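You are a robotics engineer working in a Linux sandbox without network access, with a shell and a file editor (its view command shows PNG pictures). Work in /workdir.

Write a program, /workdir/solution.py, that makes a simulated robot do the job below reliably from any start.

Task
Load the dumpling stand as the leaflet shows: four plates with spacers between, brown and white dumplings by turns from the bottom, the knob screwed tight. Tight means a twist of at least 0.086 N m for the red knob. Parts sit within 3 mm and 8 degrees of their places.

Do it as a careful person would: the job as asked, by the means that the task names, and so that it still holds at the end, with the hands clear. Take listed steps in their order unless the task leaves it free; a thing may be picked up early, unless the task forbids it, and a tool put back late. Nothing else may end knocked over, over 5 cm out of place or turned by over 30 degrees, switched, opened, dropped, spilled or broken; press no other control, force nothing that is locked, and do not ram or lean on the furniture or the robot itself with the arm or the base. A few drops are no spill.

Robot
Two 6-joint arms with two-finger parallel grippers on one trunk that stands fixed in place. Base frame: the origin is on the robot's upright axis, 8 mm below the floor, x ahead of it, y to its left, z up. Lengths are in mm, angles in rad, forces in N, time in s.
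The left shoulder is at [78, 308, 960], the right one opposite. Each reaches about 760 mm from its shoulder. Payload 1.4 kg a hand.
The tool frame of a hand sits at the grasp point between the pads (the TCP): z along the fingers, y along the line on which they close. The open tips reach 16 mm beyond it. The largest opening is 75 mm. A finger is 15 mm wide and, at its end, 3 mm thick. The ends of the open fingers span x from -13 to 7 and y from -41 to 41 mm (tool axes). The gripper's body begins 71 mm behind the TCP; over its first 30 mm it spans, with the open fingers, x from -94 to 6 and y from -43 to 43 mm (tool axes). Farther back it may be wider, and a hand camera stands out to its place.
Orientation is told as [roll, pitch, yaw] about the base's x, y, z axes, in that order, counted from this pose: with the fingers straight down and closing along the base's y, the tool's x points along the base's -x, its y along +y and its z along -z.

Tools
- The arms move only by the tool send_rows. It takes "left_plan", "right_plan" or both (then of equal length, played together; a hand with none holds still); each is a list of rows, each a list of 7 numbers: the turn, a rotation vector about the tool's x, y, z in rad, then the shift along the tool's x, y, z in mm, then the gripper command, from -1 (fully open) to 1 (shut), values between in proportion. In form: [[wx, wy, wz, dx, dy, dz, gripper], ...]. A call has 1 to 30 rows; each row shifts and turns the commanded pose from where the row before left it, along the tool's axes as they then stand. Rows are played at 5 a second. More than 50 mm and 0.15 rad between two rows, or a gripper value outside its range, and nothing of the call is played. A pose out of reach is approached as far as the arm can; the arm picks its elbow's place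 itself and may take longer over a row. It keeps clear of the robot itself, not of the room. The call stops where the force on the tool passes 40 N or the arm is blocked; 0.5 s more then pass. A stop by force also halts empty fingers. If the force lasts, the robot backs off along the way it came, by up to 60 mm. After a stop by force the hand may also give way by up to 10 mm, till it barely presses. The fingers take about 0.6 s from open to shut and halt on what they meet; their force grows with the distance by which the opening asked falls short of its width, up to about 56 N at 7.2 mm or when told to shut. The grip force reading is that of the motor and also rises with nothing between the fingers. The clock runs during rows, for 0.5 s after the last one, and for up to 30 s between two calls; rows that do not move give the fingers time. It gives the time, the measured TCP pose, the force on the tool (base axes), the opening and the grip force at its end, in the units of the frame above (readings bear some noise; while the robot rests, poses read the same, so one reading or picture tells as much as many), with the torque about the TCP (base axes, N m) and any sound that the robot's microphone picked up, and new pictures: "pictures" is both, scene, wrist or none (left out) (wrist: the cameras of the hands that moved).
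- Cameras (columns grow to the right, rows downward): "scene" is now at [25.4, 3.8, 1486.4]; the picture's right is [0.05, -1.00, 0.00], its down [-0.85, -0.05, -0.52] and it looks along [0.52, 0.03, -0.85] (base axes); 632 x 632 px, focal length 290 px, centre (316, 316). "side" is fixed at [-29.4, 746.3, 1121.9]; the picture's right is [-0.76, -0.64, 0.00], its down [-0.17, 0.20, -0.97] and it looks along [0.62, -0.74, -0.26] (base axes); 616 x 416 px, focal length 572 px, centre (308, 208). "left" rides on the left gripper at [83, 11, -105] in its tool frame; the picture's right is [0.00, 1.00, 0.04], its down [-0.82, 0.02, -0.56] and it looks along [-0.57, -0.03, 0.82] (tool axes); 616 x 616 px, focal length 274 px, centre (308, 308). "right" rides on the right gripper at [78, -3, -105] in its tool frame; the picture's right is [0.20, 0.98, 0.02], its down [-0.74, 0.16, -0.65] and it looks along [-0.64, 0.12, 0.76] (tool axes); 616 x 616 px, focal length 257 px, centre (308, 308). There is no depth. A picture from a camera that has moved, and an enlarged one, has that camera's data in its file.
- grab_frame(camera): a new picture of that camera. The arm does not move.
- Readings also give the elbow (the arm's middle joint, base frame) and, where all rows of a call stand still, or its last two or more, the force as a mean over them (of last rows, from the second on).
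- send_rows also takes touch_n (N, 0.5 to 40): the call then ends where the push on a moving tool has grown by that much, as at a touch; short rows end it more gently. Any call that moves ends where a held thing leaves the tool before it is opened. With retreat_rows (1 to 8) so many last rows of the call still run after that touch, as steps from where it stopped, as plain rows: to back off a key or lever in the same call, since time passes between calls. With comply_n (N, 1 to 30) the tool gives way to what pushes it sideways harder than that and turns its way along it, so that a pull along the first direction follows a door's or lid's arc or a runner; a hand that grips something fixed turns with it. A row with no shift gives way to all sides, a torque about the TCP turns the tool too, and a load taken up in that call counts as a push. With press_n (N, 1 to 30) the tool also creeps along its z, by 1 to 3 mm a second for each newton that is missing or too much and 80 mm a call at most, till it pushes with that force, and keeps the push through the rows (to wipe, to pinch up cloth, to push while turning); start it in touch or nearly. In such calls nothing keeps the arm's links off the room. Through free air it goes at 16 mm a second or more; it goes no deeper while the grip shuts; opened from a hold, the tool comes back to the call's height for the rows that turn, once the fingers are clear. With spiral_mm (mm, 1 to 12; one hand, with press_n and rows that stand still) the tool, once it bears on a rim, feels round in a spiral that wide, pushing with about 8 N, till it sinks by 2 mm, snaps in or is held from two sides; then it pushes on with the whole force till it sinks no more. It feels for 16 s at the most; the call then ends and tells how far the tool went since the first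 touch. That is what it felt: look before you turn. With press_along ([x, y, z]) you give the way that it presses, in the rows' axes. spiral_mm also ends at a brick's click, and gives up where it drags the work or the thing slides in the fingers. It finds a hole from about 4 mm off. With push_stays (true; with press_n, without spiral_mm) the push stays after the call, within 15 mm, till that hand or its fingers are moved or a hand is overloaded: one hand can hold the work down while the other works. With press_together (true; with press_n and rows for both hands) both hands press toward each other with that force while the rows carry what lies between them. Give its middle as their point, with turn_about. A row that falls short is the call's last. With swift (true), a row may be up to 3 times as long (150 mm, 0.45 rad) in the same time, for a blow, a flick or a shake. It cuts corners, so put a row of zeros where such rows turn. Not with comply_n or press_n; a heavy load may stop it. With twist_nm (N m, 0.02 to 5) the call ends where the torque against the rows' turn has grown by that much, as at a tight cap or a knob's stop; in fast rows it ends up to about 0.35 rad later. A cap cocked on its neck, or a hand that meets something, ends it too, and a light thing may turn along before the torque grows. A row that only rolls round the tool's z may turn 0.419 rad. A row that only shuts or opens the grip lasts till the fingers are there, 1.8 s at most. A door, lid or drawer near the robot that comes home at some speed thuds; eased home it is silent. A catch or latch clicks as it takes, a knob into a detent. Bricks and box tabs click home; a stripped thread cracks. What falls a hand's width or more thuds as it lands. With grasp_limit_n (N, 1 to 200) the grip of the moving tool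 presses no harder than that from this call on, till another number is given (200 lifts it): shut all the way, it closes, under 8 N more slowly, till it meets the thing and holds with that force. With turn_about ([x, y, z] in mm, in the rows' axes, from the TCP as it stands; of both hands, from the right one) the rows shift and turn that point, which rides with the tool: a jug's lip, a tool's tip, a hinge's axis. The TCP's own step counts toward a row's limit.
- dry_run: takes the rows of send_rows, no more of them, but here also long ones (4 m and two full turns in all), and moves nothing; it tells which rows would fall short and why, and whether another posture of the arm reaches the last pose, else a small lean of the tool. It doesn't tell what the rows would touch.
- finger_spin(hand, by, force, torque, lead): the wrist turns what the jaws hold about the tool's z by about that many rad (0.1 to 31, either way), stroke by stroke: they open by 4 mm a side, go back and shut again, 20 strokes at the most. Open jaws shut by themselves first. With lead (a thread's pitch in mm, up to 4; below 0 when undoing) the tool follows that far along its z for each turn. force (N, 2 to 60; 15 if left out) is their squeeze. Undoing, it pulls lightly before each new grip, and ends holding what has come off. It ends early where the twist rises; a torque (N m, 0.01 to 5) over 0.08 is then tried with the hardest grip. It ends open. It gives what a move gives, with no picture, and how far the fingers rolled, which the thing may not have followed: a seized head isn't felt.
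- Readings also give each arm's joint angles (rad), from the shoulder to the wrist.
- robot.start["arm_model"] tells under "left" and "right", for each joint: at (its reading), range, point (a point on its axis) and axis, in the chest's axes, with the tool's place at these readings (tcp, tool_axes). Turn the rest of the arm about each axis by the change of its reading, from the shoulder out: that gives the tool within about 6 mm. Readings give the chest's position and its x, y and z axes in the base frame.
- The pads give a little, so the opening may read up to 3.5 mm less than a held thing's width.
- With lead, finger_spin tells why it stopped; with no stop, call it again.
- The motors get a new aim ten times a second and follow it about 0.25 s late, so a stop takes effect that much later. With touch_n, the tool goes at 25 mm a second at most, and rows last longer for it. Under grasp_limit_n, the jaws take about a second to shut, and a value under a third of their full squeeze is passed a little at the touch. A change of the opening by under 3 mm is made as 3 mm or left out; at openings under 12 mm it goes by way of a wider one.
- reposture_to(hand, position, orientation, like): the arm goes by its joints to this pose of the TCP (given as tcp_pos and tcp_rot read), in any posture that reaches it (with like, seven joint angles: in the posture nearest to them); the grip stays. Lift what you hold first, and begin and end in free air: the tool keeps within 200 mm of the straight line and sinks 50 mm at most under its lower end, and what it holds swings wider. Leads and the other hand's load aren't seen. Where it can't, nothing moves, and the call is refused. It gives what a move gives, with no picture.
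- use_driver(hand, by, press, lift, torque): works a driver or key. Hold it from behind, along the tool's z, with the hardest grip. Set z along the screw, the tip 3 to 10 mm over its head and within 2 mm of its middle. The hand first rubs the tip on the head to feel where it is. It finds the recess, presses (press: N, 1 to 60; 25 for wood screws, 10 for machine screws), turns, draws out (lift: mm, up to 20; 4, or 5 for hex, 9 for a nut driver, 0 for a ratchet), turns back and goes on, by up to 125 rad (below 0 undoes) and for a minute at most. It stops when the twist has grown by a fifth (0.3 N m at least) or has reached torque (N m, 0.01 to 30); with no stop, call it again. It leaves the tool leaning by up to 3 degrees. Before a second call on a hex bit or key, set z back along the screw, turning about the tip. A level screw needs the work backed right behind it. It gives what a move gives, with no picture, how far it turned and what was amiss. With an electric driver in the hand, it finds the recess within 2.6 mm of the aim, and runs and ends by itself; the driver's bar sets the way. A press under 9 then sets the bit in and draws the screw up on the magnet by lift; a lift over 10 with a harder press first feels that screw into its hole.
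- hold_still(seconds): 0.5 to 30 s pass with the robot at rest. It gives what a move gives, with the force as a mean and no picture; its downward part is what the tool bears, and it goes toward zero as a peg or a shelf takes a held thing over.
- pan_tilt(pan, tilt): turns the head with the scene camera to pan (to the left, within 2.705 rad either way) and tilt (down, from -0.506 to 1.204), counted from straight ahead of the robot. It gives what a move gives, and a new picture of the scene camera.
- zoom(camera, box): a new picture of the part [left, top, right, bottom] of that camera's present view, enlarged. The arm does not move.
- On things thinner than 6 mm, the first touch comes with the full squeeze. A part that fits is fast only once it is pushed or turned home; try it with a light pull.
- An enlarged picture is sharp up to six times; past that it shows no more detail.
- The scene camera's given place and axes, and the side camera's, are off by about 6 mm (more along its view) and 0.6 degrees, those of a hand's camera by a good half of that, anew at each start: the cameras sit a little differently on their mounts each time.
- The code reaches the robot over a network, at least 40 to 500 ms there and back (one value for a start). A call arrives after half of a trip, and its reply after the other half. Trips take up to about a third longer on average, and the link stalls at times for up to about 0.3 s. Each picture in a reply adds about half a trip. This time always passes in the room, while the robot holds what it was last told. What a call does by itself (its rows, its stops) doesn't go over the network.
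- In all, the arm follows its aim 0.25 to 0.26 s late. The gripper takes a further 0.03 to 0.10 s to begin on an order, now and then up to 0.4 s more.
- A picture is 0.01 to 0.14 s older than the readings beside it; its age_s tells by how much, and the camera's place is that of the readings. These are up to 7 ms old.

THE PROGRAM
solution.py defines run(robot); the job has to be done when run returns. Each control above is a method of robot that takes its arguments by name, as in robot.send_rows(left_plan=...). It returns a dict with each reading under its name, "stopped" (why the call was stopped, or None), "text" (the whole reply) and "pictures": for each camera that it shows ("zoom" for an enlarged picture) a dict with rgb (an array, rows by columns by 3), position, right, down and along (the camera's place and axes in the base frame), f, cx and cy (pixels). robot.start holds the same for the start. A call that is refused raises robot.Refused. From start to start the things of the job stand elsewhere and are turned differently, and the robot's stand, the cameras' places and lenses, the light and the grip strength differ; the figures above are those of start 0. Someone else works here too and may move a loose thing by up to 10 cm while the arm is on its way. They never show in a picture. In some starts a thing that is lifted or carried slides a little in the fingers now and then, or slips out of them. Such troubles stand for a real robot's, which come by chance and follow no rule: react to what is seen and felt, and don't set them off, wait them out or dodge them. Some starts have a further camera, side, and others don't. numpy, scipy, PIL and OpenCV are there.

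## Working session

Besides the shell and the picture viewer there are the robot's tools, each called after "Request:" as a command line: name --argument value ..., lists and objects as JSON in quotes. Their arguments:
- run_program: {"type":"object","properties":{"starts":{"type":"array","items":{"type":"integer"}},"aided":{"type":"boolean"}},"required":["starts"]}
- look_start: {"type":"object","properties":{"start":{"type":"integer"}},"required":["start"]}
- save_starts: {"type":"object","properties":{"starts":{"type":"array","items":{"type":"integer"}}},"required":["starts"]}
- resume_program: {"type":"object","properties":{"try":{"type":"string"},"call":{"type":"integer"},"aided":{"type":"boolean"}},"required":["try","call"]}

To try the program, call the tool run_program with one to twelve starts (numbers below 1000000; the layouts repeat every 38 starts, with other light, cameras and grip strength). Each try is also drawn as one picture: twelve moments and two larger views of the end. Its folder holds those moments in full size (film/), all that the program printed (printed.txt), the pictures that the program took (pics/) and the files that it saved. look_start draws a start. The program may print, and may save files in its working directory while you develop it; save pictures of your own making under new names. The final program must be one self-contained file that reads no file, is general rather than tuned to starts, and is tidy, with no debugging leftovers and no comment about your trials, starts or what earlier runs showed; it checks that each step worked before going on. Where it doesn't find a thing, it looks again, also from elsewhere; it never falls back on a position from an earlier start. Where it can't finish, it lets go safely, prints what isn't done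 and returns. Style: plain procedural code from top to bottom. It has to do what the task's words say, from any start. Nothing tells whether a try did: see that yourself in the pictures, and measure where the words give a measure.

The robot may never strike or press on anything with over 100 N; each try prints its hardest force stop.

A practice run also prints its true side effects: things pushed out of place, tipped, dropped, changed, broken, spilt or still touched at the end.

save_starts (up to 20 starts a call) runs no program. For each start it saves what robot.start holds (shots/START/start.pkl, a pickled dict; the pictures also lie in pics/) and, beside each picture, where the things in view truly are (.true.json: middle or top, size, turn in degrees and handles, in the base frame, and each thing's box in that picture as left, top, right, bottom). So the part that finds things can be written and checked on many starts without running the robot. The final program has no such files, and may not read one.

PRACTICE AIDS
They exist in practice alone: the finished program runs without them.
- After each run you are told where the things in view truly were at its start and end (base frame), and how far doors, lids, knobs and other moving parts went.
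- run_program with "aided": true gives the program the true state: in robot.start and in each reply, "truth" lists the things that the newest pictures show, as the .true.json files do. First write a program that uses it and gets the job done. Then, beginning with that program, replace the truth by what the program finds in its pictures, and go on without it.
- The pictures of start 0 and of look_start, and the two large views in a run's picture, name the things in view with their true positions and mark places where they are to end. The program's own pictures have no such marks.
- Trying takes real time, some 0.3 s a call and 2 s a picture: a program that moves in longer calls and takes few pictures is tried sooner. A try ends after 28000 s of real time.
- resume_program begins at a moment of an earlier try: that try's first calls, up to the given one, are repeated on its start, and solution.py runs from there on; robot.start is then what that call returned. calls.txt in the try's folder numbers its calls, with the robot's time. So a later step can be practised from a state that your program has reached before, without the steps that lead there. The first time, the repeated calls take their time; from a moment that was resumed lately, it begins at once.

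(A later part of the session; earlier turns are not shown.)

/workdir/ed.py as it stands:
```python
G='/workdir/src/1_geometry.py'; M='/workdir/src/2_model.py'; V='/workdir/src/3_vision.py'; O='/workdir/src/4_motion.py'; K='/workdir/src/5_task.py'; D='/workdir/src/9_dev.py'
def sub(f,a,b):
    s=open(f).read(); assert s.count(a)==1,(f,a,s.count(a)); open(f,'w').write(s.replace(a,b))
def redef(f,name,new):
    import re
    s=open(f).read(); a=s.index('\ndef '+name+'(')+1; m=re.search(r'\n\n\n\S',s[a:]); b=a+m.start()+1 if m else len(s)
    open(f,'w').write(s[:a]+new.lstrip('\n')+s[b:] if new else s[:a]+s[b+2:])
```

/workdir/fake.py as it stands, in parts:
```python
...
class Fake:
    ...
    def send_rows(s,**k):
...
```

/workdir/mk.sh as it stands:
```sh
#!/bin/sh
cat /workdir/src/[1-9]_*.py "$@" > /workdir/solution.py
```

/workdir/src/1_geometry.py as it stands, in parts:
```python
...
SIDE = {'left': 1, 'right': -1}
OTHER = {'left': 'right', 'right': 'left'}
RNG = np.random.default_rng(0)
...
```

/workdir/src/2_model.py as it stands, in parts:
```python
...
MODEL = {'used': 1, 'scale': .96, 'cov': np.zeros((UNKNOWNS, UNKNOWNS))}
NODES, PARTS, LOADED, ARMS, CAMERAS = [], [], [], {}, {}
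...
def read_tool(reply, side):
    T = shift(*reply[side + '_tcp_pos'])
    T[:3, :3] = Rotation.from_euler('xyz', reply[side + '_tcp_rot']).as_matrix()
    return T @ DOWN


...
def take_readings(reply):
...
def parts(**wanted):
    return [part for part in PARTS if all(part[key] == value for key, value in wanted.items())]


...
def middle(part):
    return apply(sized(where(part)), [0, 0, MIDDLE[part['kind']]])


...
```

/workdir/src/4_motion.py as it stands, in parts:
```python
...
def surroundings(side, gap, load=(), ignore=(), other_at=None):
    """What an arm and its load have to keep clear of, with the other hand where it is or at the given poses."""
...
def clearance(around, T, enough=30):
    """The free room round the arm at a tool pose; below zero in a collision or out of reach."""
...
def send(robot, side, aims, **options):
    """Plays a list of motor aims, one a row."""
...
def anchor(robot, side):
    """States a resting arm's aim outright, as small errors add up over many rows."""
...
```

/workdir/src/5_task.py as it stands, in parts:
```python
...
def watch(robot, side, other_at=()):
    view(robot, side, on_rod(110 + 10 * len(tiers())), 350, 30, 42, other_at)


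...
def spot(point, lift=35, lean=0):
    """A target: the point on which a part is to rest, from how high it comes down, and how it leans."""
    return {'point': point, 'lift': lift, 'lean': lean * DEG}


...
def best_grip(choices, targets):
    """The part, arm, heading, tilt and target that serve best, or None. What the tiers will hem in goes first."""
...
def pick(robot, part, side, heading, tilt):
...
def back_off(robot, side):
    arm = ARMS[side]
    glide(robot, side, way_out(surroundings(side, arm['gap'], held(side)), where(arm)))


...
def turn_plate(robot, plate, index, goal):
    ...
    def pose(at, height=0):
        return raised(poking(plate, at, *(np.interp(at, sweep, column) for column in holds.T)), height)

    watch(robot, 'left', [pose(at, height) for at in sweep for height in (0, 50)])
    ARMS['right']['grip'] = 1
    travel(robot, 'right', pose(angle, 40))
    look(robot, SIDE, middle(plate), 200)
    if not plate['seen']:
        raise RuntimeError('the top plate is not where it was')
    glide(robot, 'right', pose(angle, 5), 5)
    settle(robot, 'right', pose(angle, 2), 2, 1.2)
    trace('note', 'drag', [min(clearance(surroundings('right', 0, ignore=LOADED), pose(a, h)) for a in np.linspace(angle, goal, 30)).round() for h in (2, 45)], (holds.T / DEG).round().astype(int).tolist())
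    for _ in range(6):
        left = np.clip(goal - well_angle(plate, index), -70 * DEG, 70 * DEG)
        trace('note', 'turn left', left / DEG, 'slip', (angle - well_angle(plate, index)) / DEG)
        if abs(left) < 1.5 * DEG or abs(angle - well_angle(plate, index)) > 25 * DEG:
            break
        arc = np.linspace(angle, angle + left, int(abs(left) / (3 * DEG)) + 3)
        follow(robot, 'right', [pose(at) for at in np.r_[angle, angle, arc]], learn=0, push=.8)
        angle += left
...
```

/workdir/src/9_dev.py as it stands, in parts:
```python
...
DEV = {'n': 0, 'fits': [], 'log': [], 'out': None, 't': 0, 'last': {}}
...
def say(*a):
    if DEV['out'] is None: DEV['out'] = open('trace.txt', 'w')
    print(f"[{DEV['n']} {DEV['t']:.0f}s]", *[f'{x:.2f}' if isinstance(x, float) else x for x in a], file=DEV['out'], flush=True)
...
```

```bash
cd /workdir && grep -E "try|end|PLAN" runs/029_start11/trace.txt | sed -e 's/, False//g; s/, True/!/g; s/^\[[0-9]* [0-9]*s\] //; s/, /\//g; s/[()]//g' | awk '/PLAN/{n=0} n++<20' | cut -c1-60 | awk '{printf "%s%s", $0, (/^end|^PLAN/ ? "\n" : " | ")}' | head -60
```

```text
PLAN 35.03 wh12 [ 472. -231.  761.] right [ 9. 45.] [ 493. -
try 0 33.7 34.0/0.0 30.4/0.7 30.4/1.3 | TEXT send_rows ['stopped in row 3 right hand: the held thing | try 1 32.7 32.3/0.2 30.4/0.0! 30.4/0.0 | try 2 31.4 31.4/0.1 28.7/0.7 28.4/0.6 | try 3 30.2 30.7/0.1 27.7/1.2 27.7/0.6 | try 4 29.9 29.7/0.0 27.1/1.2 27.1/0.8 | end 27.1/1.1
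try 0 35.1 35.0/0.1 32.0/0.0 32.0/0.1 | try 1 33.1 33.0/0.0 30.0/0.0 30.0/0.0 | try 2 31.0 31.0/0.1 27.1/1.5 27.4/1.3 | end 27.4/0.9
try 0 34.6 34.3/0.0 33.3/0.1 30.4/0.0 | try 1 31.5 31.4/0.1 27.7/0.8 27.7/0.6 | try 2 29.6 29.7/0.2 26.1/1.1 26.1/1.9 | end 26.1/1.2
try 0 34.4 34.0/0.1 33.0/0.1 30.0/0.1 | try 1 31.1 31.0/0.0 28.4/0.8 28.4/0.8 | try 2 30.4 30.4/0.0 26.7/1.6 26.7/1.6 | end 26.7/1.4
PLAN 33.17 br7 [ 417. -401.  760.] right [34. 45.] [ 493. -3
try 0 33.9 34.0/0.0 30.4/1.8 30.4/1.8 | end 30.4/1.3
try 0 34.5 34.6/0.1 31.0/1.6 31.0/1.1 | end 31.0/1.5
try 0 34.3 34.0/0.1 31.0/1.5 31.0/0.9 | try 1 33.5 33.3/0.9 33.3/0.6 33.3/0.0 | try 2 34.7 34.3/0.0 32.0/0.0 32.0/0.0 | try 3 33.0 33.0/0.1 30.4/0.6 30.4/0.6 | try 4 32.2 32.3/0.0 29.4/0.4 29.4/1.0 | end 29.4/1.1
try 0 34.9 35.3/0.0 32.3/0.1 32.3/0.1 | try 1 33.4 33.3/0.1 30.4/0.5 30.4/0.8 | try 2 32.2 32.3/0.1 28.7/1.8 28.7/1.6 | end 28.7/1.6
try 0 34.6 34.6/0.1 31.7/0.1 31.7/0.1 | try 1 32.8 32.7/0.1 29.0/1.3 29.0/0.9 | TEXT send_rows ['stopped in row 3 right hand: the held thing | try 2 31.4 31.0/0.1 27.1/2.7! 27.4/1.9 | end 27.4/2.4
PLAN 33.52 wh13 [ 393. -205.  761.] right [-4. 40.] [ 493. -
try 0 33.9 34.0/0.2 32.3/0.5 32.3/0.5 | try 1 33.9 34.3/0.1 31.4/1.1 31.4/1.2 | try 2 33.9 33.7/0.3 30.0/2.6 30.0/1.4 | end 30.0/2.0
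try 0 33.8 34.3/0.3 33.0/0.0 33.0/0.1 | try 1 34.1 34.0/0.1 30.0/0.1 31.7/0.0 | try 2 32.8 33.0/0.1 29.0/0.3 29.4/0.9 | try 3 31.2 31.4/0.0 28.4/1.0 28.4/1.0 | try 4 30.7 30.4/0.6 29.0/1.2 29.0/0.7 | end 29.0/0.4
try 0 35.4 35.0/0.0 32.0/0.0 32.0/0.1 | try 1 33.1 33.0/0.0 30.0/0.5 30.0/0.8 | try 2 31.8 32.0/0.1 29.0/0.1 29.0/1.1 | try 3 30.8 31.0/0.0 28.4/1.0 28.4/0.7 | TEXT send_rows ['stopped in row 3 right hand: the held thing | try 4 30.5 30.4/0.1 26.7/5.6! 29.0/0.0 | end 25.1/0.6
try 0 34.4 34.0/0.1 31.4/2.9 30.0/0.0 | end 24.4/1.5
PLAN 33.58 br9 [ 438. -355.  760.] right [32. 40.] [ 493. -3
try 0 34.9 34.6/0.1 33.0/0.0 33.0/0.1 | try 1 34.1 34.0/0.0 30.4/1.2 30.4/0.4 | try 2 32.4 32.3/0.1 29.4/0.2 29.4/0.6 | try 3 30.9 30.7/0.1 29.0/1.1 29.0/1.4 | try 4 31.6 32.0/0.1 28.1/1.7 28.4/0.8 | end 28.4/1.5
try 0 34.8 34.6/0.1 31.4/0.1 31.4/0.2 | try 1 32.6 32.3/0.1 29.7/0.8 29.7/0.9 | try 2 31.8 31.7/0.0 30.0/0.4 30.0/0.4 | try 3 31.5 31.0/0.1 27.7/2.0 27.7/2.6 | end 27.7/2.2
try 0 35.2 35.6/0.1 32.7/0.0 32.7/0.0 | try 1 33.7 33.7/0.1 30.0/0.3 30.4/2.2 | try 2 33.0 33.0/0.0 30.4/0.7 30.4/0.9 | try 3 32.4 32.3/0.1 29.4/0.9 29.4/0.7 | try 4 31.4 31.4/0.0 27.7/1.0 27.7/0.9 | end 27.7/1.0
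try 0 34.2 33.7/0.0 30.7/0.1 30.7/0.0 | try 1 31.8 31.7/0.0 29.0/1.3 29.0/0.0 | PLAN 33.47 br10 [ 383. -340.  760.] right [-27.  45.] [ 493.
try 0 35.0 35.0/0.0 32.3/0.6 32.3/0.3 | try 1 33.9 34.3/0.3 30.7/1.2 30.7/2.0 | end 30.7/2.2
try 0 33.6 33.7/0.0 32.3/0.9 32.3/0.3 | try 1 34.1 34.3/0.1 32.7/0.1 32.7/0.1 | try 2 33.8 33.7/0.2 32.3/3.6 29.7/1.0 | end 24.8/5.0
try 0 35.0 35.0/0.1 31.0/0.0 31.0/0.1 | try 1 32.1 32.0/0.1 29.0/0.6 29.0/0.6 | try 2 30.8 31.0/0.1 27.4/1.7 27.7/1.3 | end 27.7/1.6
try 0 34.8 34.6/0.0 31.7/0.1 31.7/0.1 | try 1 32.8 32.7/0.0 31.7/0.0 29.0/0.3 | try 2 30.2 30.0/0.2 26.4/1.9 26.4/2.3 | end 26.4/1.9
try 0 34.0 33.7/0.1 30.7/0.7 30.7/0.0 | try 1 32.1 32.7/0.0 29.0/0.9 29.0/0.9 | try 2 31.2 31.0/0.2 28.4/1.1 28.4/1.1 | try 3 30.8 31.4/0.0 29.7/0.0 29.7/0.1 | PLAN 34.57 wh14 [ 442. -301.  760.] right [-30.  40.] [ 493.
try 0 34.1 34.0/0.0 30.4/1.4 30.4/1.2 | try 1 33.1 33.7/0.1 30.0/2.2 30.0/1.8 | end 30.0/1.7
try 0 34.0 34.0/0.0 31.4/1.1 31.4/1.5 | try 1 34.1 34.3/0.0 31.4/0.8 31.4/0.9 | TEXT send_rows ['stopped in row 3 right hand: the held thing | try 2 33.5 33.7/0.7 31.7/0.8! 31.7/1.2 | try 3 34.0 33.7/0.1 32.0/0.1 32.0/0.7 | TEXT send_rows ['stopped in row 1 right hand: the held thing | try 4 33.5 33.3/0.7 33.3/0.7 31.4/1.1! | end 31.4/0.7
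try 0 34.5 34.6/0.0 31.7/0.6 31.7/0.9 | try 1 33.7 33.7/0.0 32.3/0.3 32.3/0.0 | try 2 33.5 33.3/0.4 30.0/2.0 30.0/2.0 | end 30.0/1.8
try 0 34.3 34.0/0.2 30.4/1.9 30.4/1.4 | end 30.4/1.0
try 0 34.9 35.3/0.1 32.3/0.6 32.3/0.3 | try 1 33.9 34.3/0.0 31.4/0.5 31.4/0.4 | 
```

```bash
cd /workdir && for r in 020 023; do echo == $r; tail -n 16 runs/${r}_start11/solution.py | cut -c1-220; done; cat runs/023_start11/printed.txt | tail -n +17 | cut -c1-200; tail -n +8 runs/021_start11/printed.txt | cut -c1-200; tail -n 12 runs/021_start11/solution.py
```

```text
== 020
    try:
        if RESUME: MODEL['vacant'] = []; restore(RESUME); robot = Proxy(robot); load(robot); withdraw(robot)
        else: _run(Proxy(robot))
    except BaseException: say(traceback.format_exc()); print(traceback.format_exc().splitlines()[-1])
    finally: pickle.dump(DEV['log'], open('log.pkl', 'wb')); say('END', len(LOADED), 'cpu', time.process_time())
def run(robot):
    def g(gap, n=1, **kw):
        r = robot.send_rows(right_plan=[[0,0,0,0,0,0,1-gap/37.5]]*n, **kw)
        return '%.1f/%.1f%s' % (r['right_finger_gap'], r['right_gripper_force'], '!' if r['stopped'] else '')
    for wide in (45, 40, 35):
        for ask in (30, 29, 28.4):
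            o = []
            for i in range(10):
                g(wide, 2, grasp_limit_n=200)
                o.append(g(ask, 2))
            print(wide, ask, *o)
== 023
def g(robot, gap, n=1, **kw):
    r = robot.send_rows(right_plan=[[0,0,0,0,0,0,1-x/37.5] for x in np.atleast_1d(gap).tolist()]*n, **kw)
    return r['right_finger_gap'], r['right_gripper_force'], bool(r['stopped'])
def stats(name, o):
    c = collections.defaultdict(list)
    for a in o: c[a[0]].append(a)
    print(name, *['%.1f/%.1fx%d%s' % (k, np.mean([a[1] for a in v]), len(v), '!%d' % sum(a[2] for a in v) if any(a[2] for a in v) else '') for k, v in sorted(c.items())], '| last', '%.1f/%.1f' % o[-1][:2])
def run(robot):
    for g0, ask in ((33, 31.3), (32, 30.3), (31, 29.3), (30, 28.3), (32, 29), (31, 28)):
        a, b, c = [], [], []
        for i in range(40):
            g(robot, g0 + 6, 2, grasp_limit_n=200)
            a.append(g(robot, g0, 2, grasp_limit_n=1))
            b.append(g(robot, ask, 2))
            c.append(g(robot, ask, 2))
        print(g0, ask); stats(' a', a); stats(' b', b); stats(' c', c)
32 29
 a 30.7/0.1x1 31.0/0.1x3 31.4/0.0x6 31.7/0.1x2 32.0/0.1x12 32.3/0.1x16 | last 31.4/0.0
 b 27.4/0.7x6 27.7/0.8x3 28.1/0.3x11 28.4/0.0x15 28.7/0.2x1 29.0/0.1x3 29.4/0.1x1 | last 27.7/0.7
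 c 27.4/0.6x6 27.7/0.6x3 28.1/0.2x11 28.4/0.1x15 28.7/0.1x1 29.0/0.1x3 29.4/0.0x1 | last 27.7/0.7
31 28
 a 29.4/0.1x1 29.7/0.0x3 30.0/0.1x3 30.4/0.1x6 30.7/0.1x7 31.0/0.0x9 31.4/0.0x11 | last 30.4/0.0
 b 26.1/0.3x1 26.4/0.9x3 26.7/0.7x5 27.1/0.7x8 27.4/0.8x11 27.7/0.8x5 28.1/0.6x6 28.4/0.1x1 | last 27.7/0.9
 c 26.1/0.6x1 26.4/0.8x3 26.7/0.8x5 27.1/0.7x8 27.4/0.9x11 27.7/0.6x5 28.1/0.5x6 28.4/0.1x1 | last 27.7/1.0
31 31.0/0.5!(1.4) 30.0/4.4!(1.1) 30.7/0.0(1.4) 30.7/0.0(1.5) 30.7/0.0(1.0) 30.7/0.1(1.5) 30.7/0.1(1.5) 30.7/0.1(1.4)
30.5 30.7/0.0(1.2) 30.7/0.0(1.1) 30.7/0.0(1.0) 30.7/0.0(1.2) 30.7/0.0(0.9) 30.7/0.1(0.9) 30.7/0.1(1.1) 30.7/0.0(1.0)
30 29.7/0.0(1.4) 29.7/0.1(1.5) 29.7/0.0(1.0) 29.7/0.1(1.5) 29.7/0.1(1.5) 29.7/0.1(1.4) 29.7/0.1(0.9) 29.7/0.0(1.4)
29.5 29.7/0.0(1.1) 29.7/0.1(1.0) 29.7/0.1(1.1) 29.7/0.1(1.1) 29.7/0.0(0.9) 29.7/0.0(1.1) 29.7/0.1(1.0) 29.7/0.1(1.1)
29 28.7/1.0(1.4) 29.0/0.8(0.9) 29.0/0.6(1.4) 29.0/0.1(1.4) 29.0/0.1(1.0) 29.0/0.1(1.1) 29.0/0.1(0.9) 29.0/0.1(1.1)
28.5 28.1/0.8(1.5) 28.4/0.9(0.9) 28.4/0.8(1.4) 28.4/0.6(1.4) 28.7/0.8(0.9) 28.7/1.2(1.3) 28.7/0.5(1.0) 29.0/0.7(0.9)
28 28.1/0.4(1.4) 28.1/0.4(1.2) 26.1/2.0(0.9) 28.1/0.7!(1.1) 28.1/1.1(1.4) 28.1/1.5(1.1) 26.1/1.9(1.1) 28.1/0.9(1.5)
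    return '%.1f/%.1f%s(%.1f)' % (r['right_finger_gap'], r['right_gripper_force'], '!' if r['stopped'] else '', dt)
def run(robot):
    g(robot, 45, grasp_limit_n=200)
    for step in (.5, 1, 1.4, 1.6, 2, 2.5, 3.1):
        g(robot, 38); g(robot, 46)
        print('step', step, *['%.1f:' % (46-step*i) + g(robot, 46-step*i) for i in range(1, min(9, int(11/step)+1))])
    for ask in (31, 30.5, 30, 29.5, 29, 28.5, 28):
        o = []
        for i in range(8):
            g(robot, 40); g(robot, ask + 4)
            o.append(g(robot, ask))
        print(ask, *o)
```

```bash
cd /workdir && cat > /tmp/e.py <<'EOF'
from ed import *
sub(K,"[min(clearance(surroundings('right', 0, ignore=LOADED), pose(a, h)) for a in np.linspace(angle, goal, 30)).round() for h in (2, 45)]","[round(min(clearance(surroundings('right', 0, ignore=LOADED), pose(a, h)) for a in np.linspace(angle, goal, 10))) for h in (2, 45)]")
EOF
PYTHONPATH=. python3 /tmp/e.py; ls runs/037_start18/c0* | head -5; grep STEP runs/037_start18/trace.txt | head -4
cat > /tmp/h2.py <<'EOF'


import collections
RESUME='/workdir/runs/037_start18/c0092.pkl'
class Done(Exception): pass
CUR = {}
def grasp(robot, side, kind):
    w = 34.5 * MODEL['scale']
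    seq = []
    def g(gap, n=1, quick=False, **kw):
        rows = [[0,0,0,0,0,0,1-x/37.5] for x in np.atleast_1d(gap).tolist()]*n
        if quick:
            CUR['flip'] = -CUR.get('flip', 1)
            kw[OTHER[side] + '_plan'] = [[0,0,0,0,0,CUR['flip'] * (-1) ** i,-1] for i in range(len(rows))]
        r = take_readings(robot.send_rows(**{side + '_plan': rows}, **kw))
        seq.append('%.1f:%.1f/%.1f%s' % (np.atleast_1d(gap)[-1] - w, r[side + '_finger_gap'] - w, r[side + '_gripper_force'], '!' * bool(r['stopped'])))
        return r[side + '_finger_gap'], r[side + '_gripper_force'], bool(r['stopped'])
    send(robot, side, [ARMS[side]['q'] + ARMS[side]['sag']])
    o = []; rest = []
    for i in range(N):
        a = CUR['f'](g, w); o.append((a[0], a[1], any('!' in s for s in seq)))
        say('SEQ', CUR['name'], *seq)
        g(w + 9 + RNG.uniform(0, 3), 2, grasp_limit_n=200); seq.clear()
        rest.append(o[-1][0] + o[-1][1] / .85)
        if o[-1][0] < w - 10 or i > 4 and np.median(rest[-3:]) < np.median(rest[-13:-3]) - 1.5: break
    c = collections.defaultdict(list)
    for a in o: c[round(a[0] - w)].append(a)
    print(CUR['name'], 'n', len(o), *['%d/%.1fx%d%s' % (k, np.mean([a[1] for a in v]), len(v), '!%d' % sum(a[2] for a in v) if any(a[2] for a in v) else '') for k, v in sorted(c.items())], '| rest %.1f %.1f' % (np.median(rest[:3]) - w, np.median(rest[-5:]) - w))
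    for each in SIDE: ARMS[each]['aim'] = read_tool(DEV['last'], each) if any(a[2] for a in o) else ARMS[each]['aim']
    raise Done
def load(robot):
    todo = parts(kind='dumpling', state='loose')
    MODEL['troubles'] = 2
    for CUR['name'], CUR['f'] in VARIANTS.items():
        for side in SIDE: watch(robot, side); anchor(robot, side)
        grip = best_grip(todo, [spot(middle(todo[0]) + [0, 0, 100])])
        todo = [p for p in todo if p is not grip[0]]
        try: pick(robot, *grip[:4])
        except Done: pass
        except RuntimeError as e: print(e)
        back_off(robot, grip[1])
EOF
```

```text
runs/037_start18/c0001.pkl
runs/037_start18/c0006.pkl
runs/037_start18/c0026.pkl
runs/037_start18/c0098.pkl
runs/037_start18/c0129.pkl
[1 1s] STEP 0 []
[6 10s] STEP 0 []
[26 67s] STEP 0 plate steel []
[98 168s] STEP 1 dumpling brown []
```

```bash
cd /workdir && sed -i 's/c0092/c0098/' /tmp/h2.py && cat > /tmp/v.py <<'EOF'
N = 50
def c1(g, w):
    a = g(w + 2 + RNG.uniform(0, 3), 2, grasp_limit_n=200)
    for k in range(5):
        ask = a[0] - 1.8
        a = g(ask, 3)
        if a[1] > 1.3: break
    return g(ask, 5)
VARIANTS = {'C1 %d' % i: c1 for i in range(6)}
EOF
./mk.sh /tmp/h2.py /tmp/v.py
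```

```text
(no output)
```

Request:
resume_program --try "037_start18" --call 98 --aided true

```text
start 18: the program ran to its end; ended at 2169 s after 1610 calls; force stops 0; side effects: none; picture: runs/038_start18/film.png
truly, at the start (base frame, mm): stand foot middle [604.0, -78.0, 852.0], turned -176.0 degrees; steamer plate middle [627.0, 82.0, 767.0], turned 83.0 degrees; brown dumpling middle [447.0, -222.0, 778.0], turned 144.0 degrees; brown dumpling middle [495.0, -213.0, 778.0], turned -31.0 degrees; brown dumpling middle [566.0, -217.0, 778.0], turned -164.0 degrees; black spacer middle [456.0, -9.0, 766.0], turned 34.0 degrees; steamer plate middle [646.0, 251.0, 767.0], turned -147.0 degrees; white dumpling middle [457.0, -341.0, 778.0], turned 67.0 degrees; white dumpling middle [520.0, -331.0, 778.0], turned 11.0 degrees; white dumpling middle [569.0, -331.0, 778.0], turned -67.0 degrees; black spacer middle [469.0, -78.0, 766.0], turned -165.0 degrees; steamer plate middle [469.0, 109.0, 767.0], turned 124.0 degrees; brown dumpling middle [423.0, -279.0, 778.0], turned 100.0 degrees; brown dumpling middle [497.0, -276.0, 778.0], turned -137.0 degrees; brown dumpling middle [572.0, -279.0, 778.0], turned -158.0 degrees; black spacer middle [470.0, -117.0, 766.0], turned 158.0 degrees
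truly, at the end (base frame, mm): stand foot middle [576.0, -59.0, 852.0], turned -176.0 degrees; steamer plate middle [627.0, 82.0, 767.0], turned 83.0 degrees; brown dumpling middle [445.0, -220.0, 778.0], turned 145.0 degrees; brown dumpling middle [495.0, -212.0, 778.0], turned -32.0 degrees; brown dumpling middle [566.0, -217.0, 778.0], turned -164.0 degrees; black spacer middle [456.0, -9.0, 766.0], turned 34.0 degrees; steamer plate middle [646.0, 251.0, 767.0], turned -147.0 degrees; white dumpling middle [457.0, -340.0, 778.0], turned 67.0 degrees; white dumpling middle [520.0, -331.0, 778.0], turned 11.0 degrees; white dumpling middle [569.0, -331.0, 778.0], turned -67.0 degrees; black spacer middle [469.0, -78.0, 766.0], turned -165.0 degrees; steamer plate middle [577.0, -59.0, 785.0], turned 115.0 degrees; brown dumpling middle [423.0, -278.0, 778.0], turned 100.0 degrees; brown dumpling middle [497.0, -276.0, 778.0], turned -137.0 degrees; brown dumpling middle [572.0, -279.0, 778.0], turned -158.0 degrees; black spacer middle [470.0, -117.0, 766.0], turned 158.0 degrees
C1 0 n 13 -3/2.5x3 2/0.1x1 3/0.1x5 4/0.1x2 5/0.1x2 | rest 1.8 3.2
C1 1 n 19 -3/2.0x1 2/0.1x7 3/0.0x4 4/0.1x7 | rest 1.8 2.6
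C1 2 n 50 2/0.0x15 3/0.1x20 4/0.1x15 | rest 3.8 1.9
C1 3 n 11 2/0.0x4 3/0.1x1 4/0.1x6 | rest 3.8 2.8
C1 4 n 50 2/0.1x19 3/0.1x16 4/0.1x15 | rest 2.7 2.8
C1 5 n 50 2/0.0x20 3/0.1x16 4/0.1x14 | rest 1.9 2.1
```

```bash
cd /workdir; grep SEQ runs/038_start18/trace.txt | head -14 | cut -d' ' -f6-
```

```text
3.9:3.7/0.1 1.9:3.7/0.0 1.9:3.7/0.1 1.9:3.7/0.2 1.9:3.7/0.0 1.9:3.7/0.0 1.9:3.7/0.1
2.0:1.7/0.0 -0.1:1.7/0.1 -0.1:1.7/0.1 -0.1:1.7/0.1 -0.1:1.7/0.0 -0.1:1.7/0.1 -0.1:1.7/0.1
2.4:2.6/0.0 0.8:-0.2/0.2 -2.0:-3.0/1.9 -2.0:-3.0/2.5
3.6:3.1/0.0 1.3:3.1/0.1 1.3:3.1/0.1 1.3:3.1/0.1 1.3:3.1/0.0 1.3:3.1/0.0 1.3:3.1/0.1
2.7:3.1/0.1 1.3:3.1/0.0 1.3:3.1/0.0 1.3:3.1/0.1 1.3:3.1/0.1 1.3:3.1/0.2 1.3:3.1/0.1
3.3:3.1/0.1 1.3:3.1/0.0 1.3:3.1/0.0 1.3:3.1/0.0 1.3:3.1/0.0 1.3:3.1/0.1 1.3:3.1/0.1
4.8:5.1/0.1 3.3:5.1/0.1 3.3:5.1/0.0 3.3:5.1/0.0 3.3:5.1/0.1 3.3:5.1/0.2 3.3:5.1/0.0
2.7:3.1/0.0 1.3:3.1/0.1 1.3:3.1/0.1 1.3:3.1/0.0 1.3:3.1/0.1 1.3:3.1/0.1 1.3:3.1/0.0
2.7:3.1/0.1 1.3:3.1/0.1 1.3:3.1/0.0 1.3:3.1/0.1 1.3:3.1/0.0 1.3:3.1/0.0 1.3:3.1/0.1
4.2:4.2/0.1 2.4:4.2/0.1 2.4:4.2/0.1 2.4:4.2/0.0 2.4:4.2/0.0 2.4:4.2/0.0 2.4:4.2/0.1
5.0:5.1/0.0 3.3:5.1/0.0 3.3:5.1/0.1 3.3:5.1/0.0 3.3:5.1/0.2 3.3:5.1/0.1 3.3:5.1/0.1
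2.4:2.0/0.0 0.2:-0.8/0.1 -2.6:-3.3/2.5 -2.6:-3.3/2.6
3.1:2.6/0.1 0.8:-0.2/0.7 -2.0:-3.0/2.6 -2.0:-3.0/2.3
2.4:2.0/0.1 0.2:-0.8/0.2 -2.6:-3.3/2.0 -2.6:-3.3/2.0
```

```bash
cd /workdir && cat > /tmp/v.py <<'EOF'
N = 25
def c1(g, w):
    a = g(w + 2 + RNG.uniform(0, 3), 2, grasp_limit_n=200)
    for k in range(5):
        ask = a[0] - 2.1
        a = g(ask, 3)
        if a[1] > 1.3: break
    return g(ask, 2)
VARIANTS = {'C1 %d' % i: c1 for i in range(2)}
EOF
./mk.sh /tmp/h2.py /tmp/v.py
```

```text
(no output)
```

Request:
resume_program --try "037_start18" --call 98 --aided true

```text
start 18: the program ran to its end; ended at 357 s after 149 calls; force stops 0; side effects: stand dumpling broken; stand dumpling broken; picture: runs/039_start18/film.png
truly, at the start (base frame, mm): stand foot middle [604.0, -78.0, 852.0], turned -176.0 degrees; steamer plate middle [627.0, 82.0, 767.0], turned 83.0 degrees; brown dumpling middle [447.0, -222.0, 778.0], turned 144.0 degrees; brown dumpling middle [495.0, -213.0, 778.0], turned -31.0 degrees; brown dumpling middle [566.0, -217.0, 778.0], turned -164.0 degrees; black spacer middle [456.0, -9.0, 766.0], turned 34.0 degrees; steamer plate middle [646.0, 251.0, 767.0], turned -147.0 degrees; white dumpling middle [457.0, -341.0, 778.0], turned 67.0 degrees; white dumpling middle [520.0, -331.0, 778.0], turned 11.0 degrees; white dumpling middle [569.0, -331.0, 778.0], turned -67.0 degrees; black spacer middle [469.0, -78.0, 766.0], turned -165.0 degrees; steamer plate middle [469.0, 109.0, 767.0], turned 124.0 degrees; brown dumpling middle [423.0, -279.0, 778.0], turned 100.0 degrees; brown dumpling middle [497.0, -276.0, 778.0], turned -137.0 degrees; brown dumpling middle [572.0, -279.0, 778.0], turned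 -158.0 degrees; black spacer middle [470.0, -117.0, 766.0], turned 158.0 degrees
truly, at the end (base frame, mm): stand foot middle [576.0, -59.0, 852.0], turned -176.0 degrees; steamer plate middle [627.0, 82.0, 767.0], turned 83.0 degrees; brown dumpling middle [447.0, -220.0, 778.0], turned 139.0 degrees; brown dumpling middle [495.0, -213.0, 778.0], turned -31.0 degrees; brown dumpling middle [566.0, -217.0, 778.0], turned -164.0 degrees; black spacer middle [456.0, -9.0, 766.0], turned 34.0 degrees; steamer plate middle [646.0, 251.0, 767.0], turned -147.0 degrees; white dumpling middle [460.0, -340.0, 778.0], turned 76.0 degrees; white dumpling middle [520.0, -331.0, 778.0], turned 11.0 degrees; white dumpling middle [569.0, -331.0, 778.0], turned -67.0 degrees; black spacer middle [469.0, -78.0, 766.0], turned -165.0 degrees; steamer plate middle [577.0, -59.0, 785.0], turned 115.0 degrees; brown dumpling middle [423.0, -279.0, 778.0], turned 100.0 degrees; brown dumpling middle [497.0, -276.0, 778.0], turned -137.0 degrees; brown dumpling middle [572.0, -279.0, 778.0], turned -158.0 degrees; black spacer middle [470.0, -117.0, 766.0], turned 158.0 degrees
C1 0 n 8 -12/1.2x1 -10/4.8x1 -9/2.4x3!1 -8/2.2x1!1 -7/1.2x2!1 | rest -5.3 -5.2
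C1 1 n 10 -9/2.9x1!1 -8/2.1x1 -4/3.1x5!2 -3/2.1x2!1 -2/1.5x1 | rest -0.7 -0.8
```

```bash
cd /workdir; grep SEQ runs/039_start18/trace.txt | cut -d' ' -f6-
```

```text
3.9:3.7/0.0 1.6:0.6/1.0 -1.5:-2.2/1.1! -4.3:-4.4/0.1! -6.5:-7.2/1.6 -6.5:-7.2/1.6
2.0:1.7/0.0 -0.4:-1.1/0.0 -3.2:-4.2/0.0 -6.3:-7.0/1.5 -6.3:-7.0/0.9
2.4:2.0/0.0 -0.1:-1.1/0.0 -3.2:-3.9/0.1 -6.0:-6.7/0.9 -8.8:-9.2/3.7! -8.8:-9.2/3.4
3.6:3.7/0.0 1.6:0.9/0.1 -1.2:-2.2/0.1 -4.3:-5.0/0.9 -7.1:-7.8/1.5! -7.1:-7.8/2.2
2.7:2.3/0.1 0.2:-0.8/0.0 -2.9:-3.9/0.0 -6.0:-6.7/0.7 -8.8:-10.0/4.8 -8.8:-10.0/4.8
3.3:3.1/0.0 1.0:0.0/0.1 -2.1:-3.0/0.0 -5.1:-5.8/0.5 -7.9:-9.2/3.7 -7.9:-9.2/3.6
4.8:4.8/0.0 2.7:1.7/0.0 -0.4:-1.1/0.1 -3.2:-4.2/0.2 -6.3:-7.0/0.5 -9.1:-8.9/0.1 -9.1:-8.9/0.1
2.7:3.1/0.1 1.0:0.0/0.0 -2.1:-3.0/0.0 -5.1:-5.8/0.2 -7.9:-8.9/0.2 -11.0:-11.7/1.8 -11.0:-11.7/1.2
3.5:3.4/0.0 1.3:0.3/0.1 -1.8:-2.2/1.7 -1.8:-2.5/1.5
2.7:2.6/0.1 0.5:-0.2/0.2 -2.3:-3.0/1.5! -2.3:-3.0/1.5
3.5:3.1/0.0 1.0:0.0/0.5 -2.1:-3.3/2.1 -2.1:-3.3/2.7
2.8:2.6/0.1 0.5:-0.5/0.3 -2.6:-3.9/2.7 -2.6:-3.9/3.0
3.9:4.2/0.0 2.1:1.2/0.0 -0.9:-1.6/0.9 -3.7:-4.2/3.6! -3.7:-4.2/3.6
3.6:3.7/0.1 1.6:0.9/0.0 -1.2:-1.9/0.7 -4.0:-4.4/3.0! -4.0:-4.4/3.2
4.2:4.5/0.0 2.4:1.7/0.1 -0.4:-1.4/0.6 -3.5:-3.9/2.7 -3.5:-3.9/2.6
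2.2:2.0/0.1 -0.1:-0.8/0.5 -2.9:-4.2/3.6 -2.9:-4.2/3.2
2.6:2.8/0.1 0.7:-0.2/0.4 -2.3:-2.5/1.2! -4.6:-4.2/0.1 -6.3:-7.0/0.1 -9.1:-9.5/3.2! -9.1:-9.5/2.9
3.6:3.4/0.1 1.3:0.3/0.1 -1.8:-2.5/0.1 -4.6:-5.6/0.1 -7.7:-8.4/2.0 -7.7:-8.4/2.1
```

```bash
cd /workdir && cat > /tmp/v.py <<'EOF'
N = 20
def c3(g, w, prof):
    a = g(w + 1.6 + RNG.uniform(0, 2), 2, grasp_limit_n=200)
    for k in range(4):
        a = g(a[0] - np.array(prof), 1, True)
        if a[1] > 1.4 or a[0] < w - 2.6: break
    return a
VARIANTS = {'C3 %s' % (p,): (lambda g, w, p=p: c3(g, w, p)) for p in ((1.9, 1.4, 1.4, 1.4), (1.9, .9, 1.4, 1.4), (1.9, 1.9, 1.9, 1.9), (1.9, 1.4, 1.4, 1.41), (1.9, .3, 1.4, 1.4))}
EOF
./mk.sh /tmp/h2.py /tmp/v.py
```

```text
(no output)
```

Request:
resume_program --try "037_start18" --call 98 --aided true

```text
start 18: the program ran to its end; ended at 609 s after 320 calls; force stops 0; side effects: stand dumpling broken; stand dumpling broken; stand dumpling broken; picture: runs/040_start18/film.png
truly, at the start (base frame, mm): stand foot middle [604.0, -78.0, 852.0], turned -176.0 degrees; steamer plate middle [627.0, 82.0, 767.0], turned 83.0 degrees; brown dumpling middle [447.0, -222.0, 778.0], turned 144.0 degrees; brown dumpling middle [495.0, -213.0, 778.0], turned -31.0 degrees; brown dumpling middle [566.0, -217.0, 778.0], turned -164.0 degrees; black spacer middle [456.0, -9.0, 766.0], turned 34.0 degrees; steamer plate middle [646.0, 251.0, 767.0], turned -147.0 degrees; white dumpling middle [457.0, -341.0, 778.0], turned 67.0 degrees; white dumpling middle [520.0, -331.0, 778.0], turned 11.0 degrees; white dumpling middle [569.0, -331.0, 778.0], turned -67.0 degrees; black spacer middle [469.0, -78.0, 766.0], turned -165.0 degrees; steamer plate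 middle [469.0, 109.0, 767.0], turned 124.0 degrees; brown dumpling middle [423.0, -279.0, 778.0], turned 100.0 degrees; brown dumpling middle [497.0, -276.0, 778.0], turned -137.0 degrees; brown dumpling middle [572.0, -279.0, 778.0], turned -158.0 degrees; black spacer middle [470.0, -117.0, 766.0], turned 158.0 degrees
truly, at the end (base frame, mm): stand foot middle [576.0, -59.0, 852.0], turned -176.0 degrees; steamer plate middle [627.0, 82.0, 767.0], turned 83.0 degrees; brown dumpling middle [447.0, -221.0, 778.0], turned 144.0 degrees; brown dumpling middle [497.0, -212.0, 778.0], turned -25.0 degrees; brown dumpling middle [566.0, -216.0, 778.0], turned -164.0 degrees; black spacer middle [456.0, -9.0, 766.0], turned 34.0 degrees; steamer plate middle [646.0, 251.0, 767.0], turned -147.0 degrees; white dumpling middle [459.0, -340.0, 778.0], turned 75.0 degrees; white dumpling middle [520.0, -331.0, 778.0], turned 11.0 degrees; white dumpling middle [569.0, -331.0, 778.0], turned -67.0 degrees; black spacer middle [469.0, -78.0, 766.0], turned -165.0 degrees; steamer plate middle [577.0, -59.0, 785.0], turned 115.0 degrees; brown dumpling middle [423.0, -279.0, 778.0], turned 100.0 degrees; brown dumpling middle [497.0, -276.0, 778.0], turned -137.0 degrees; brown dumpling middle [572.0, -279.0, 778.0], turned -158.0 degrees; black spacer middle [470.0, -117.0, 766.0], turned 158.0 degrees
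C3 (1.9, 1.4, 1.4, 1.4) n 8 -4/1.1x2 -3/1.0x3 1/0.0x1 3/0.0x1 4/0.1x1 | rest -0.5 -2.2
C3 (1.9, 0.9, 1.4, 1.4) n 8 -5/0.5x1 -4/1.6x1 -3/1.2x2 -2/1.7x1 -1/0.0x1 0/0.1x2 | rest -0.5 -1.1
C3 (1.9, 1.9, 1.9, 1.9) n 7 -5/3.7x1 -4/2.4x1 -3/1.7x2 2/0.0x3 | rest -0.4 2.4
C3 (1.9, 1.4, 1.4, 1.41) n 6 -4/1.1x2 -3/2.7x1 -2/1.6x1 0/1.5x1 3/0.1x1 | rest 0.2 -0.6
C3 (1.9, 0.3, 1.4, 1.4) n 20 -5/1.8x1 -3/0.6x2 1/0.2x1 2/0.0x5 3/0.1x10 4/0.2x1 | rest 2.4 3.0
```

```bash
cd /workdir; r=$(ls -d runs/* | tail -1); echo $r; grep SEQ $r/trace.txt | sed 's/.*SEQ C3 //; s/[-0-9.]*://g' | awk -F')' '{if($1!=p){print "\n"$1; p=$1}; printf "%s |", $2}'
```

```text
runs/040_start18

(1.9, 1.4, 1.4, 1.4
 3.7/0.0 3.7/0.0 3.7/0.1 3.7/0.1 3.7/0.1 | 2.6/0.1 -0.2/0.5 -1.6/1.4 -3.0/2.1 | 3.1/0.2 0.0/0.0 -2.8/0.3 | 3.1/0.2 0.3/0.0 -2.8/0.5 | 3.4/0.0 3.4/0.2 3.4/0.1 3.4/0.1 3.4/0.0 | 1.4/0.0 1.4/0.1 1.4/0.0 1.4/0.0 1.4/0.0 | 2.3/0.1 -0.8/0.0 -3.6/0.8 | 1.4/0.0 -1.6/0.1 -4.4/1.3 |
(1.9, 0.9, 1.4, 1.4
 2.6/0.0 -0.2/0.3 -3.0/2.4 | 2.0/0.0 -0.8/0.5 -2.5/1.7 | 3.4/0.2 0.3/0.0 -1.6/0.0 -4.2/1.6 | 2.6/0.1 -0.2/0.2 -0.2/0.0 -0.2/0.0 -0.2/0.1 | 2.6/0.1 -0.2/0.1 -0.2/0.0 -0.2/0.1 -0.2/0.1 | 3.7/0.1 0.6/0.0 -2.2/0.1 -3.3/0.0 | 1.7/0.0 -1.1/0.2 -1.1/0.1 -1.1/0.2 -1.1/0.0 | 3.7/0.1 0.9/0.0 -2.2/0.0 -5.0/0.5 |
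(1.9, 1.9, 1.9, 1.9
 2.7/0.2 -0.1/0.6 -2.9/1.4 | 2.9/0.1 -0.1/0.1 -2.7/2.0 | 2.4/0.0 2.4/0.0 2.4/0.0 2.4/0.1 2.4/0.0 | 2.4/0.2 2.4/0.0 2.4/0.2 2.4/0.1 2.4/0.0 | 2.4/0.1 2.4/0.0 2.4/0.0 2.4/0.1 2.4/0.1 | 3.2/0.0 0.4/0.1 -2.4/1.3 -4.9/3.7 | 2.1/0.0 -1.0/0.1 -3.5/2.4 |
(1.9, 1.4, 1.4, 1.41
 2.4/0.1 -0.4/1.0 -2.9/2.7 | 3.2/0.1 3.2/0.0 3.2/0.1 3.2/0.0 3.2/0.1 | 2.1/0.0 -0.7/0.6 -2.4/1.6 | 2.7/0.1 -0.1/1.5 | 2.7/0.0 -0.1/0.9 -1.3/0.1 -4.1/0.7 | 2.1/0.0 -1.0/0.0 -3.8/1.6 |
(1.9, 0.3, 1.4, 1.4
 2.1/0.1 -0.7/1.3 -2.1/0.2 -4.9/1.8 | 3.2/0.1 3.2/0.1 3.2/0.1 3.2/0.1 3.2/0.1 | 2.4/0.2 2.4/0.1 2.4/0.1 2.4/0.0 2.4/0.0 | 3.2/0.0 3.2/0.0 3.2/0.1 3.2/0.0 3.2/0.0 | 1.3/0.1 1.5/0.1 1.5/0.1 1.5/0.0 1.5/0.2 | 3.5/0.0 3.5/0.1 3.5/0.0 3.5/0.0 3.5/0.1 | 3.5/0.1 3.5/0.0 3.5/0.0 3.5/0.0 3.5/0.1 | 2.4/0.1 -0.4/0.1 -3.2/0.6 | 1.8/0.1 1.8/0.0 1.8/0.1 1.8/0.1 1.8/0.0 | 2.7/0.0 2.7/0.1 2.7/0.0 2.7/0.0 2.7/0.0 | 2.7/0.1 2.7/0.0 2.7/0.1 2.7/0.1 2.7/0.1 | 1.8/0.1 1.8/0.1 1.8/0.1 1.8/0.0 1.8/0.0 | 1.8/0.1 1.8/0.0 1.8/0.0 1.8/0.1 1.8/0.1 | 2.7/0.0 -0.1/0.1 -2.9/0.7 | 2.9/0.0 2.9/0.1 2.9/0.1 2.9/0.0 2.9/0.1 | 4.1/0.0 4.1/0.1 4.1/0.0 4.1/0.1 4.1/0.2 | 2.9/0.1 2.9/0.1 2.9/0.0 2.9/0.1 2.9/0.0 | 2.9/0.1 2.9/0.1 2.9/0.1 2.9/0.0 2.9/0.1 | 2.9/0.0 2.9/0.1 2.9/0.0 2.9/0.1 2.9/0.1 | 2.1/0.0 2.1/0.1 2.1/0.0 2.1/0.1 2.1/0.0 |
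```

```bash
cd /workdir && cat > /tmp/v.py <<'EOF'
RESUME = None
N = 26
def c4(g, w, lim):
    start = CUR.get(CUR['name'], w + 1.5)
    a = g(start + 3 + RNG.uniform(-.4, .4), 2, grasp_limit_n=200)
    for k in range(4):
        before = a[0]
        ask = a[0] - 2.15
        a = g(ask, 3, grasp_limit_n=lim); b = g(ask, 1)
        if max(a[1], b[1]) > .25: break
    f = (a[1] + b[1]) / 2
    CUR[CUR['name']] = before - .8 if f < .6 else before - .35 if f < 1.3 else before
    return b[0], f, a[2]
VARIANTS = {'L%d_%d' % (p, i): (lambda g, w, p=p: c4(g, w, p)) for i in range(2) for p in (200, 25, 12)}
EOF
sed -i 's/np.median(rest\[-3:\]) < np.median(rest\[-13:-3\]) - 1.5/np.max(rest[-3:]) < np.median(rest[:-3]) - 1.6/' /tmp/h2.py
./mk.sh /tmp/h2.py /tmp/v.py
```

```text
(no output)
```

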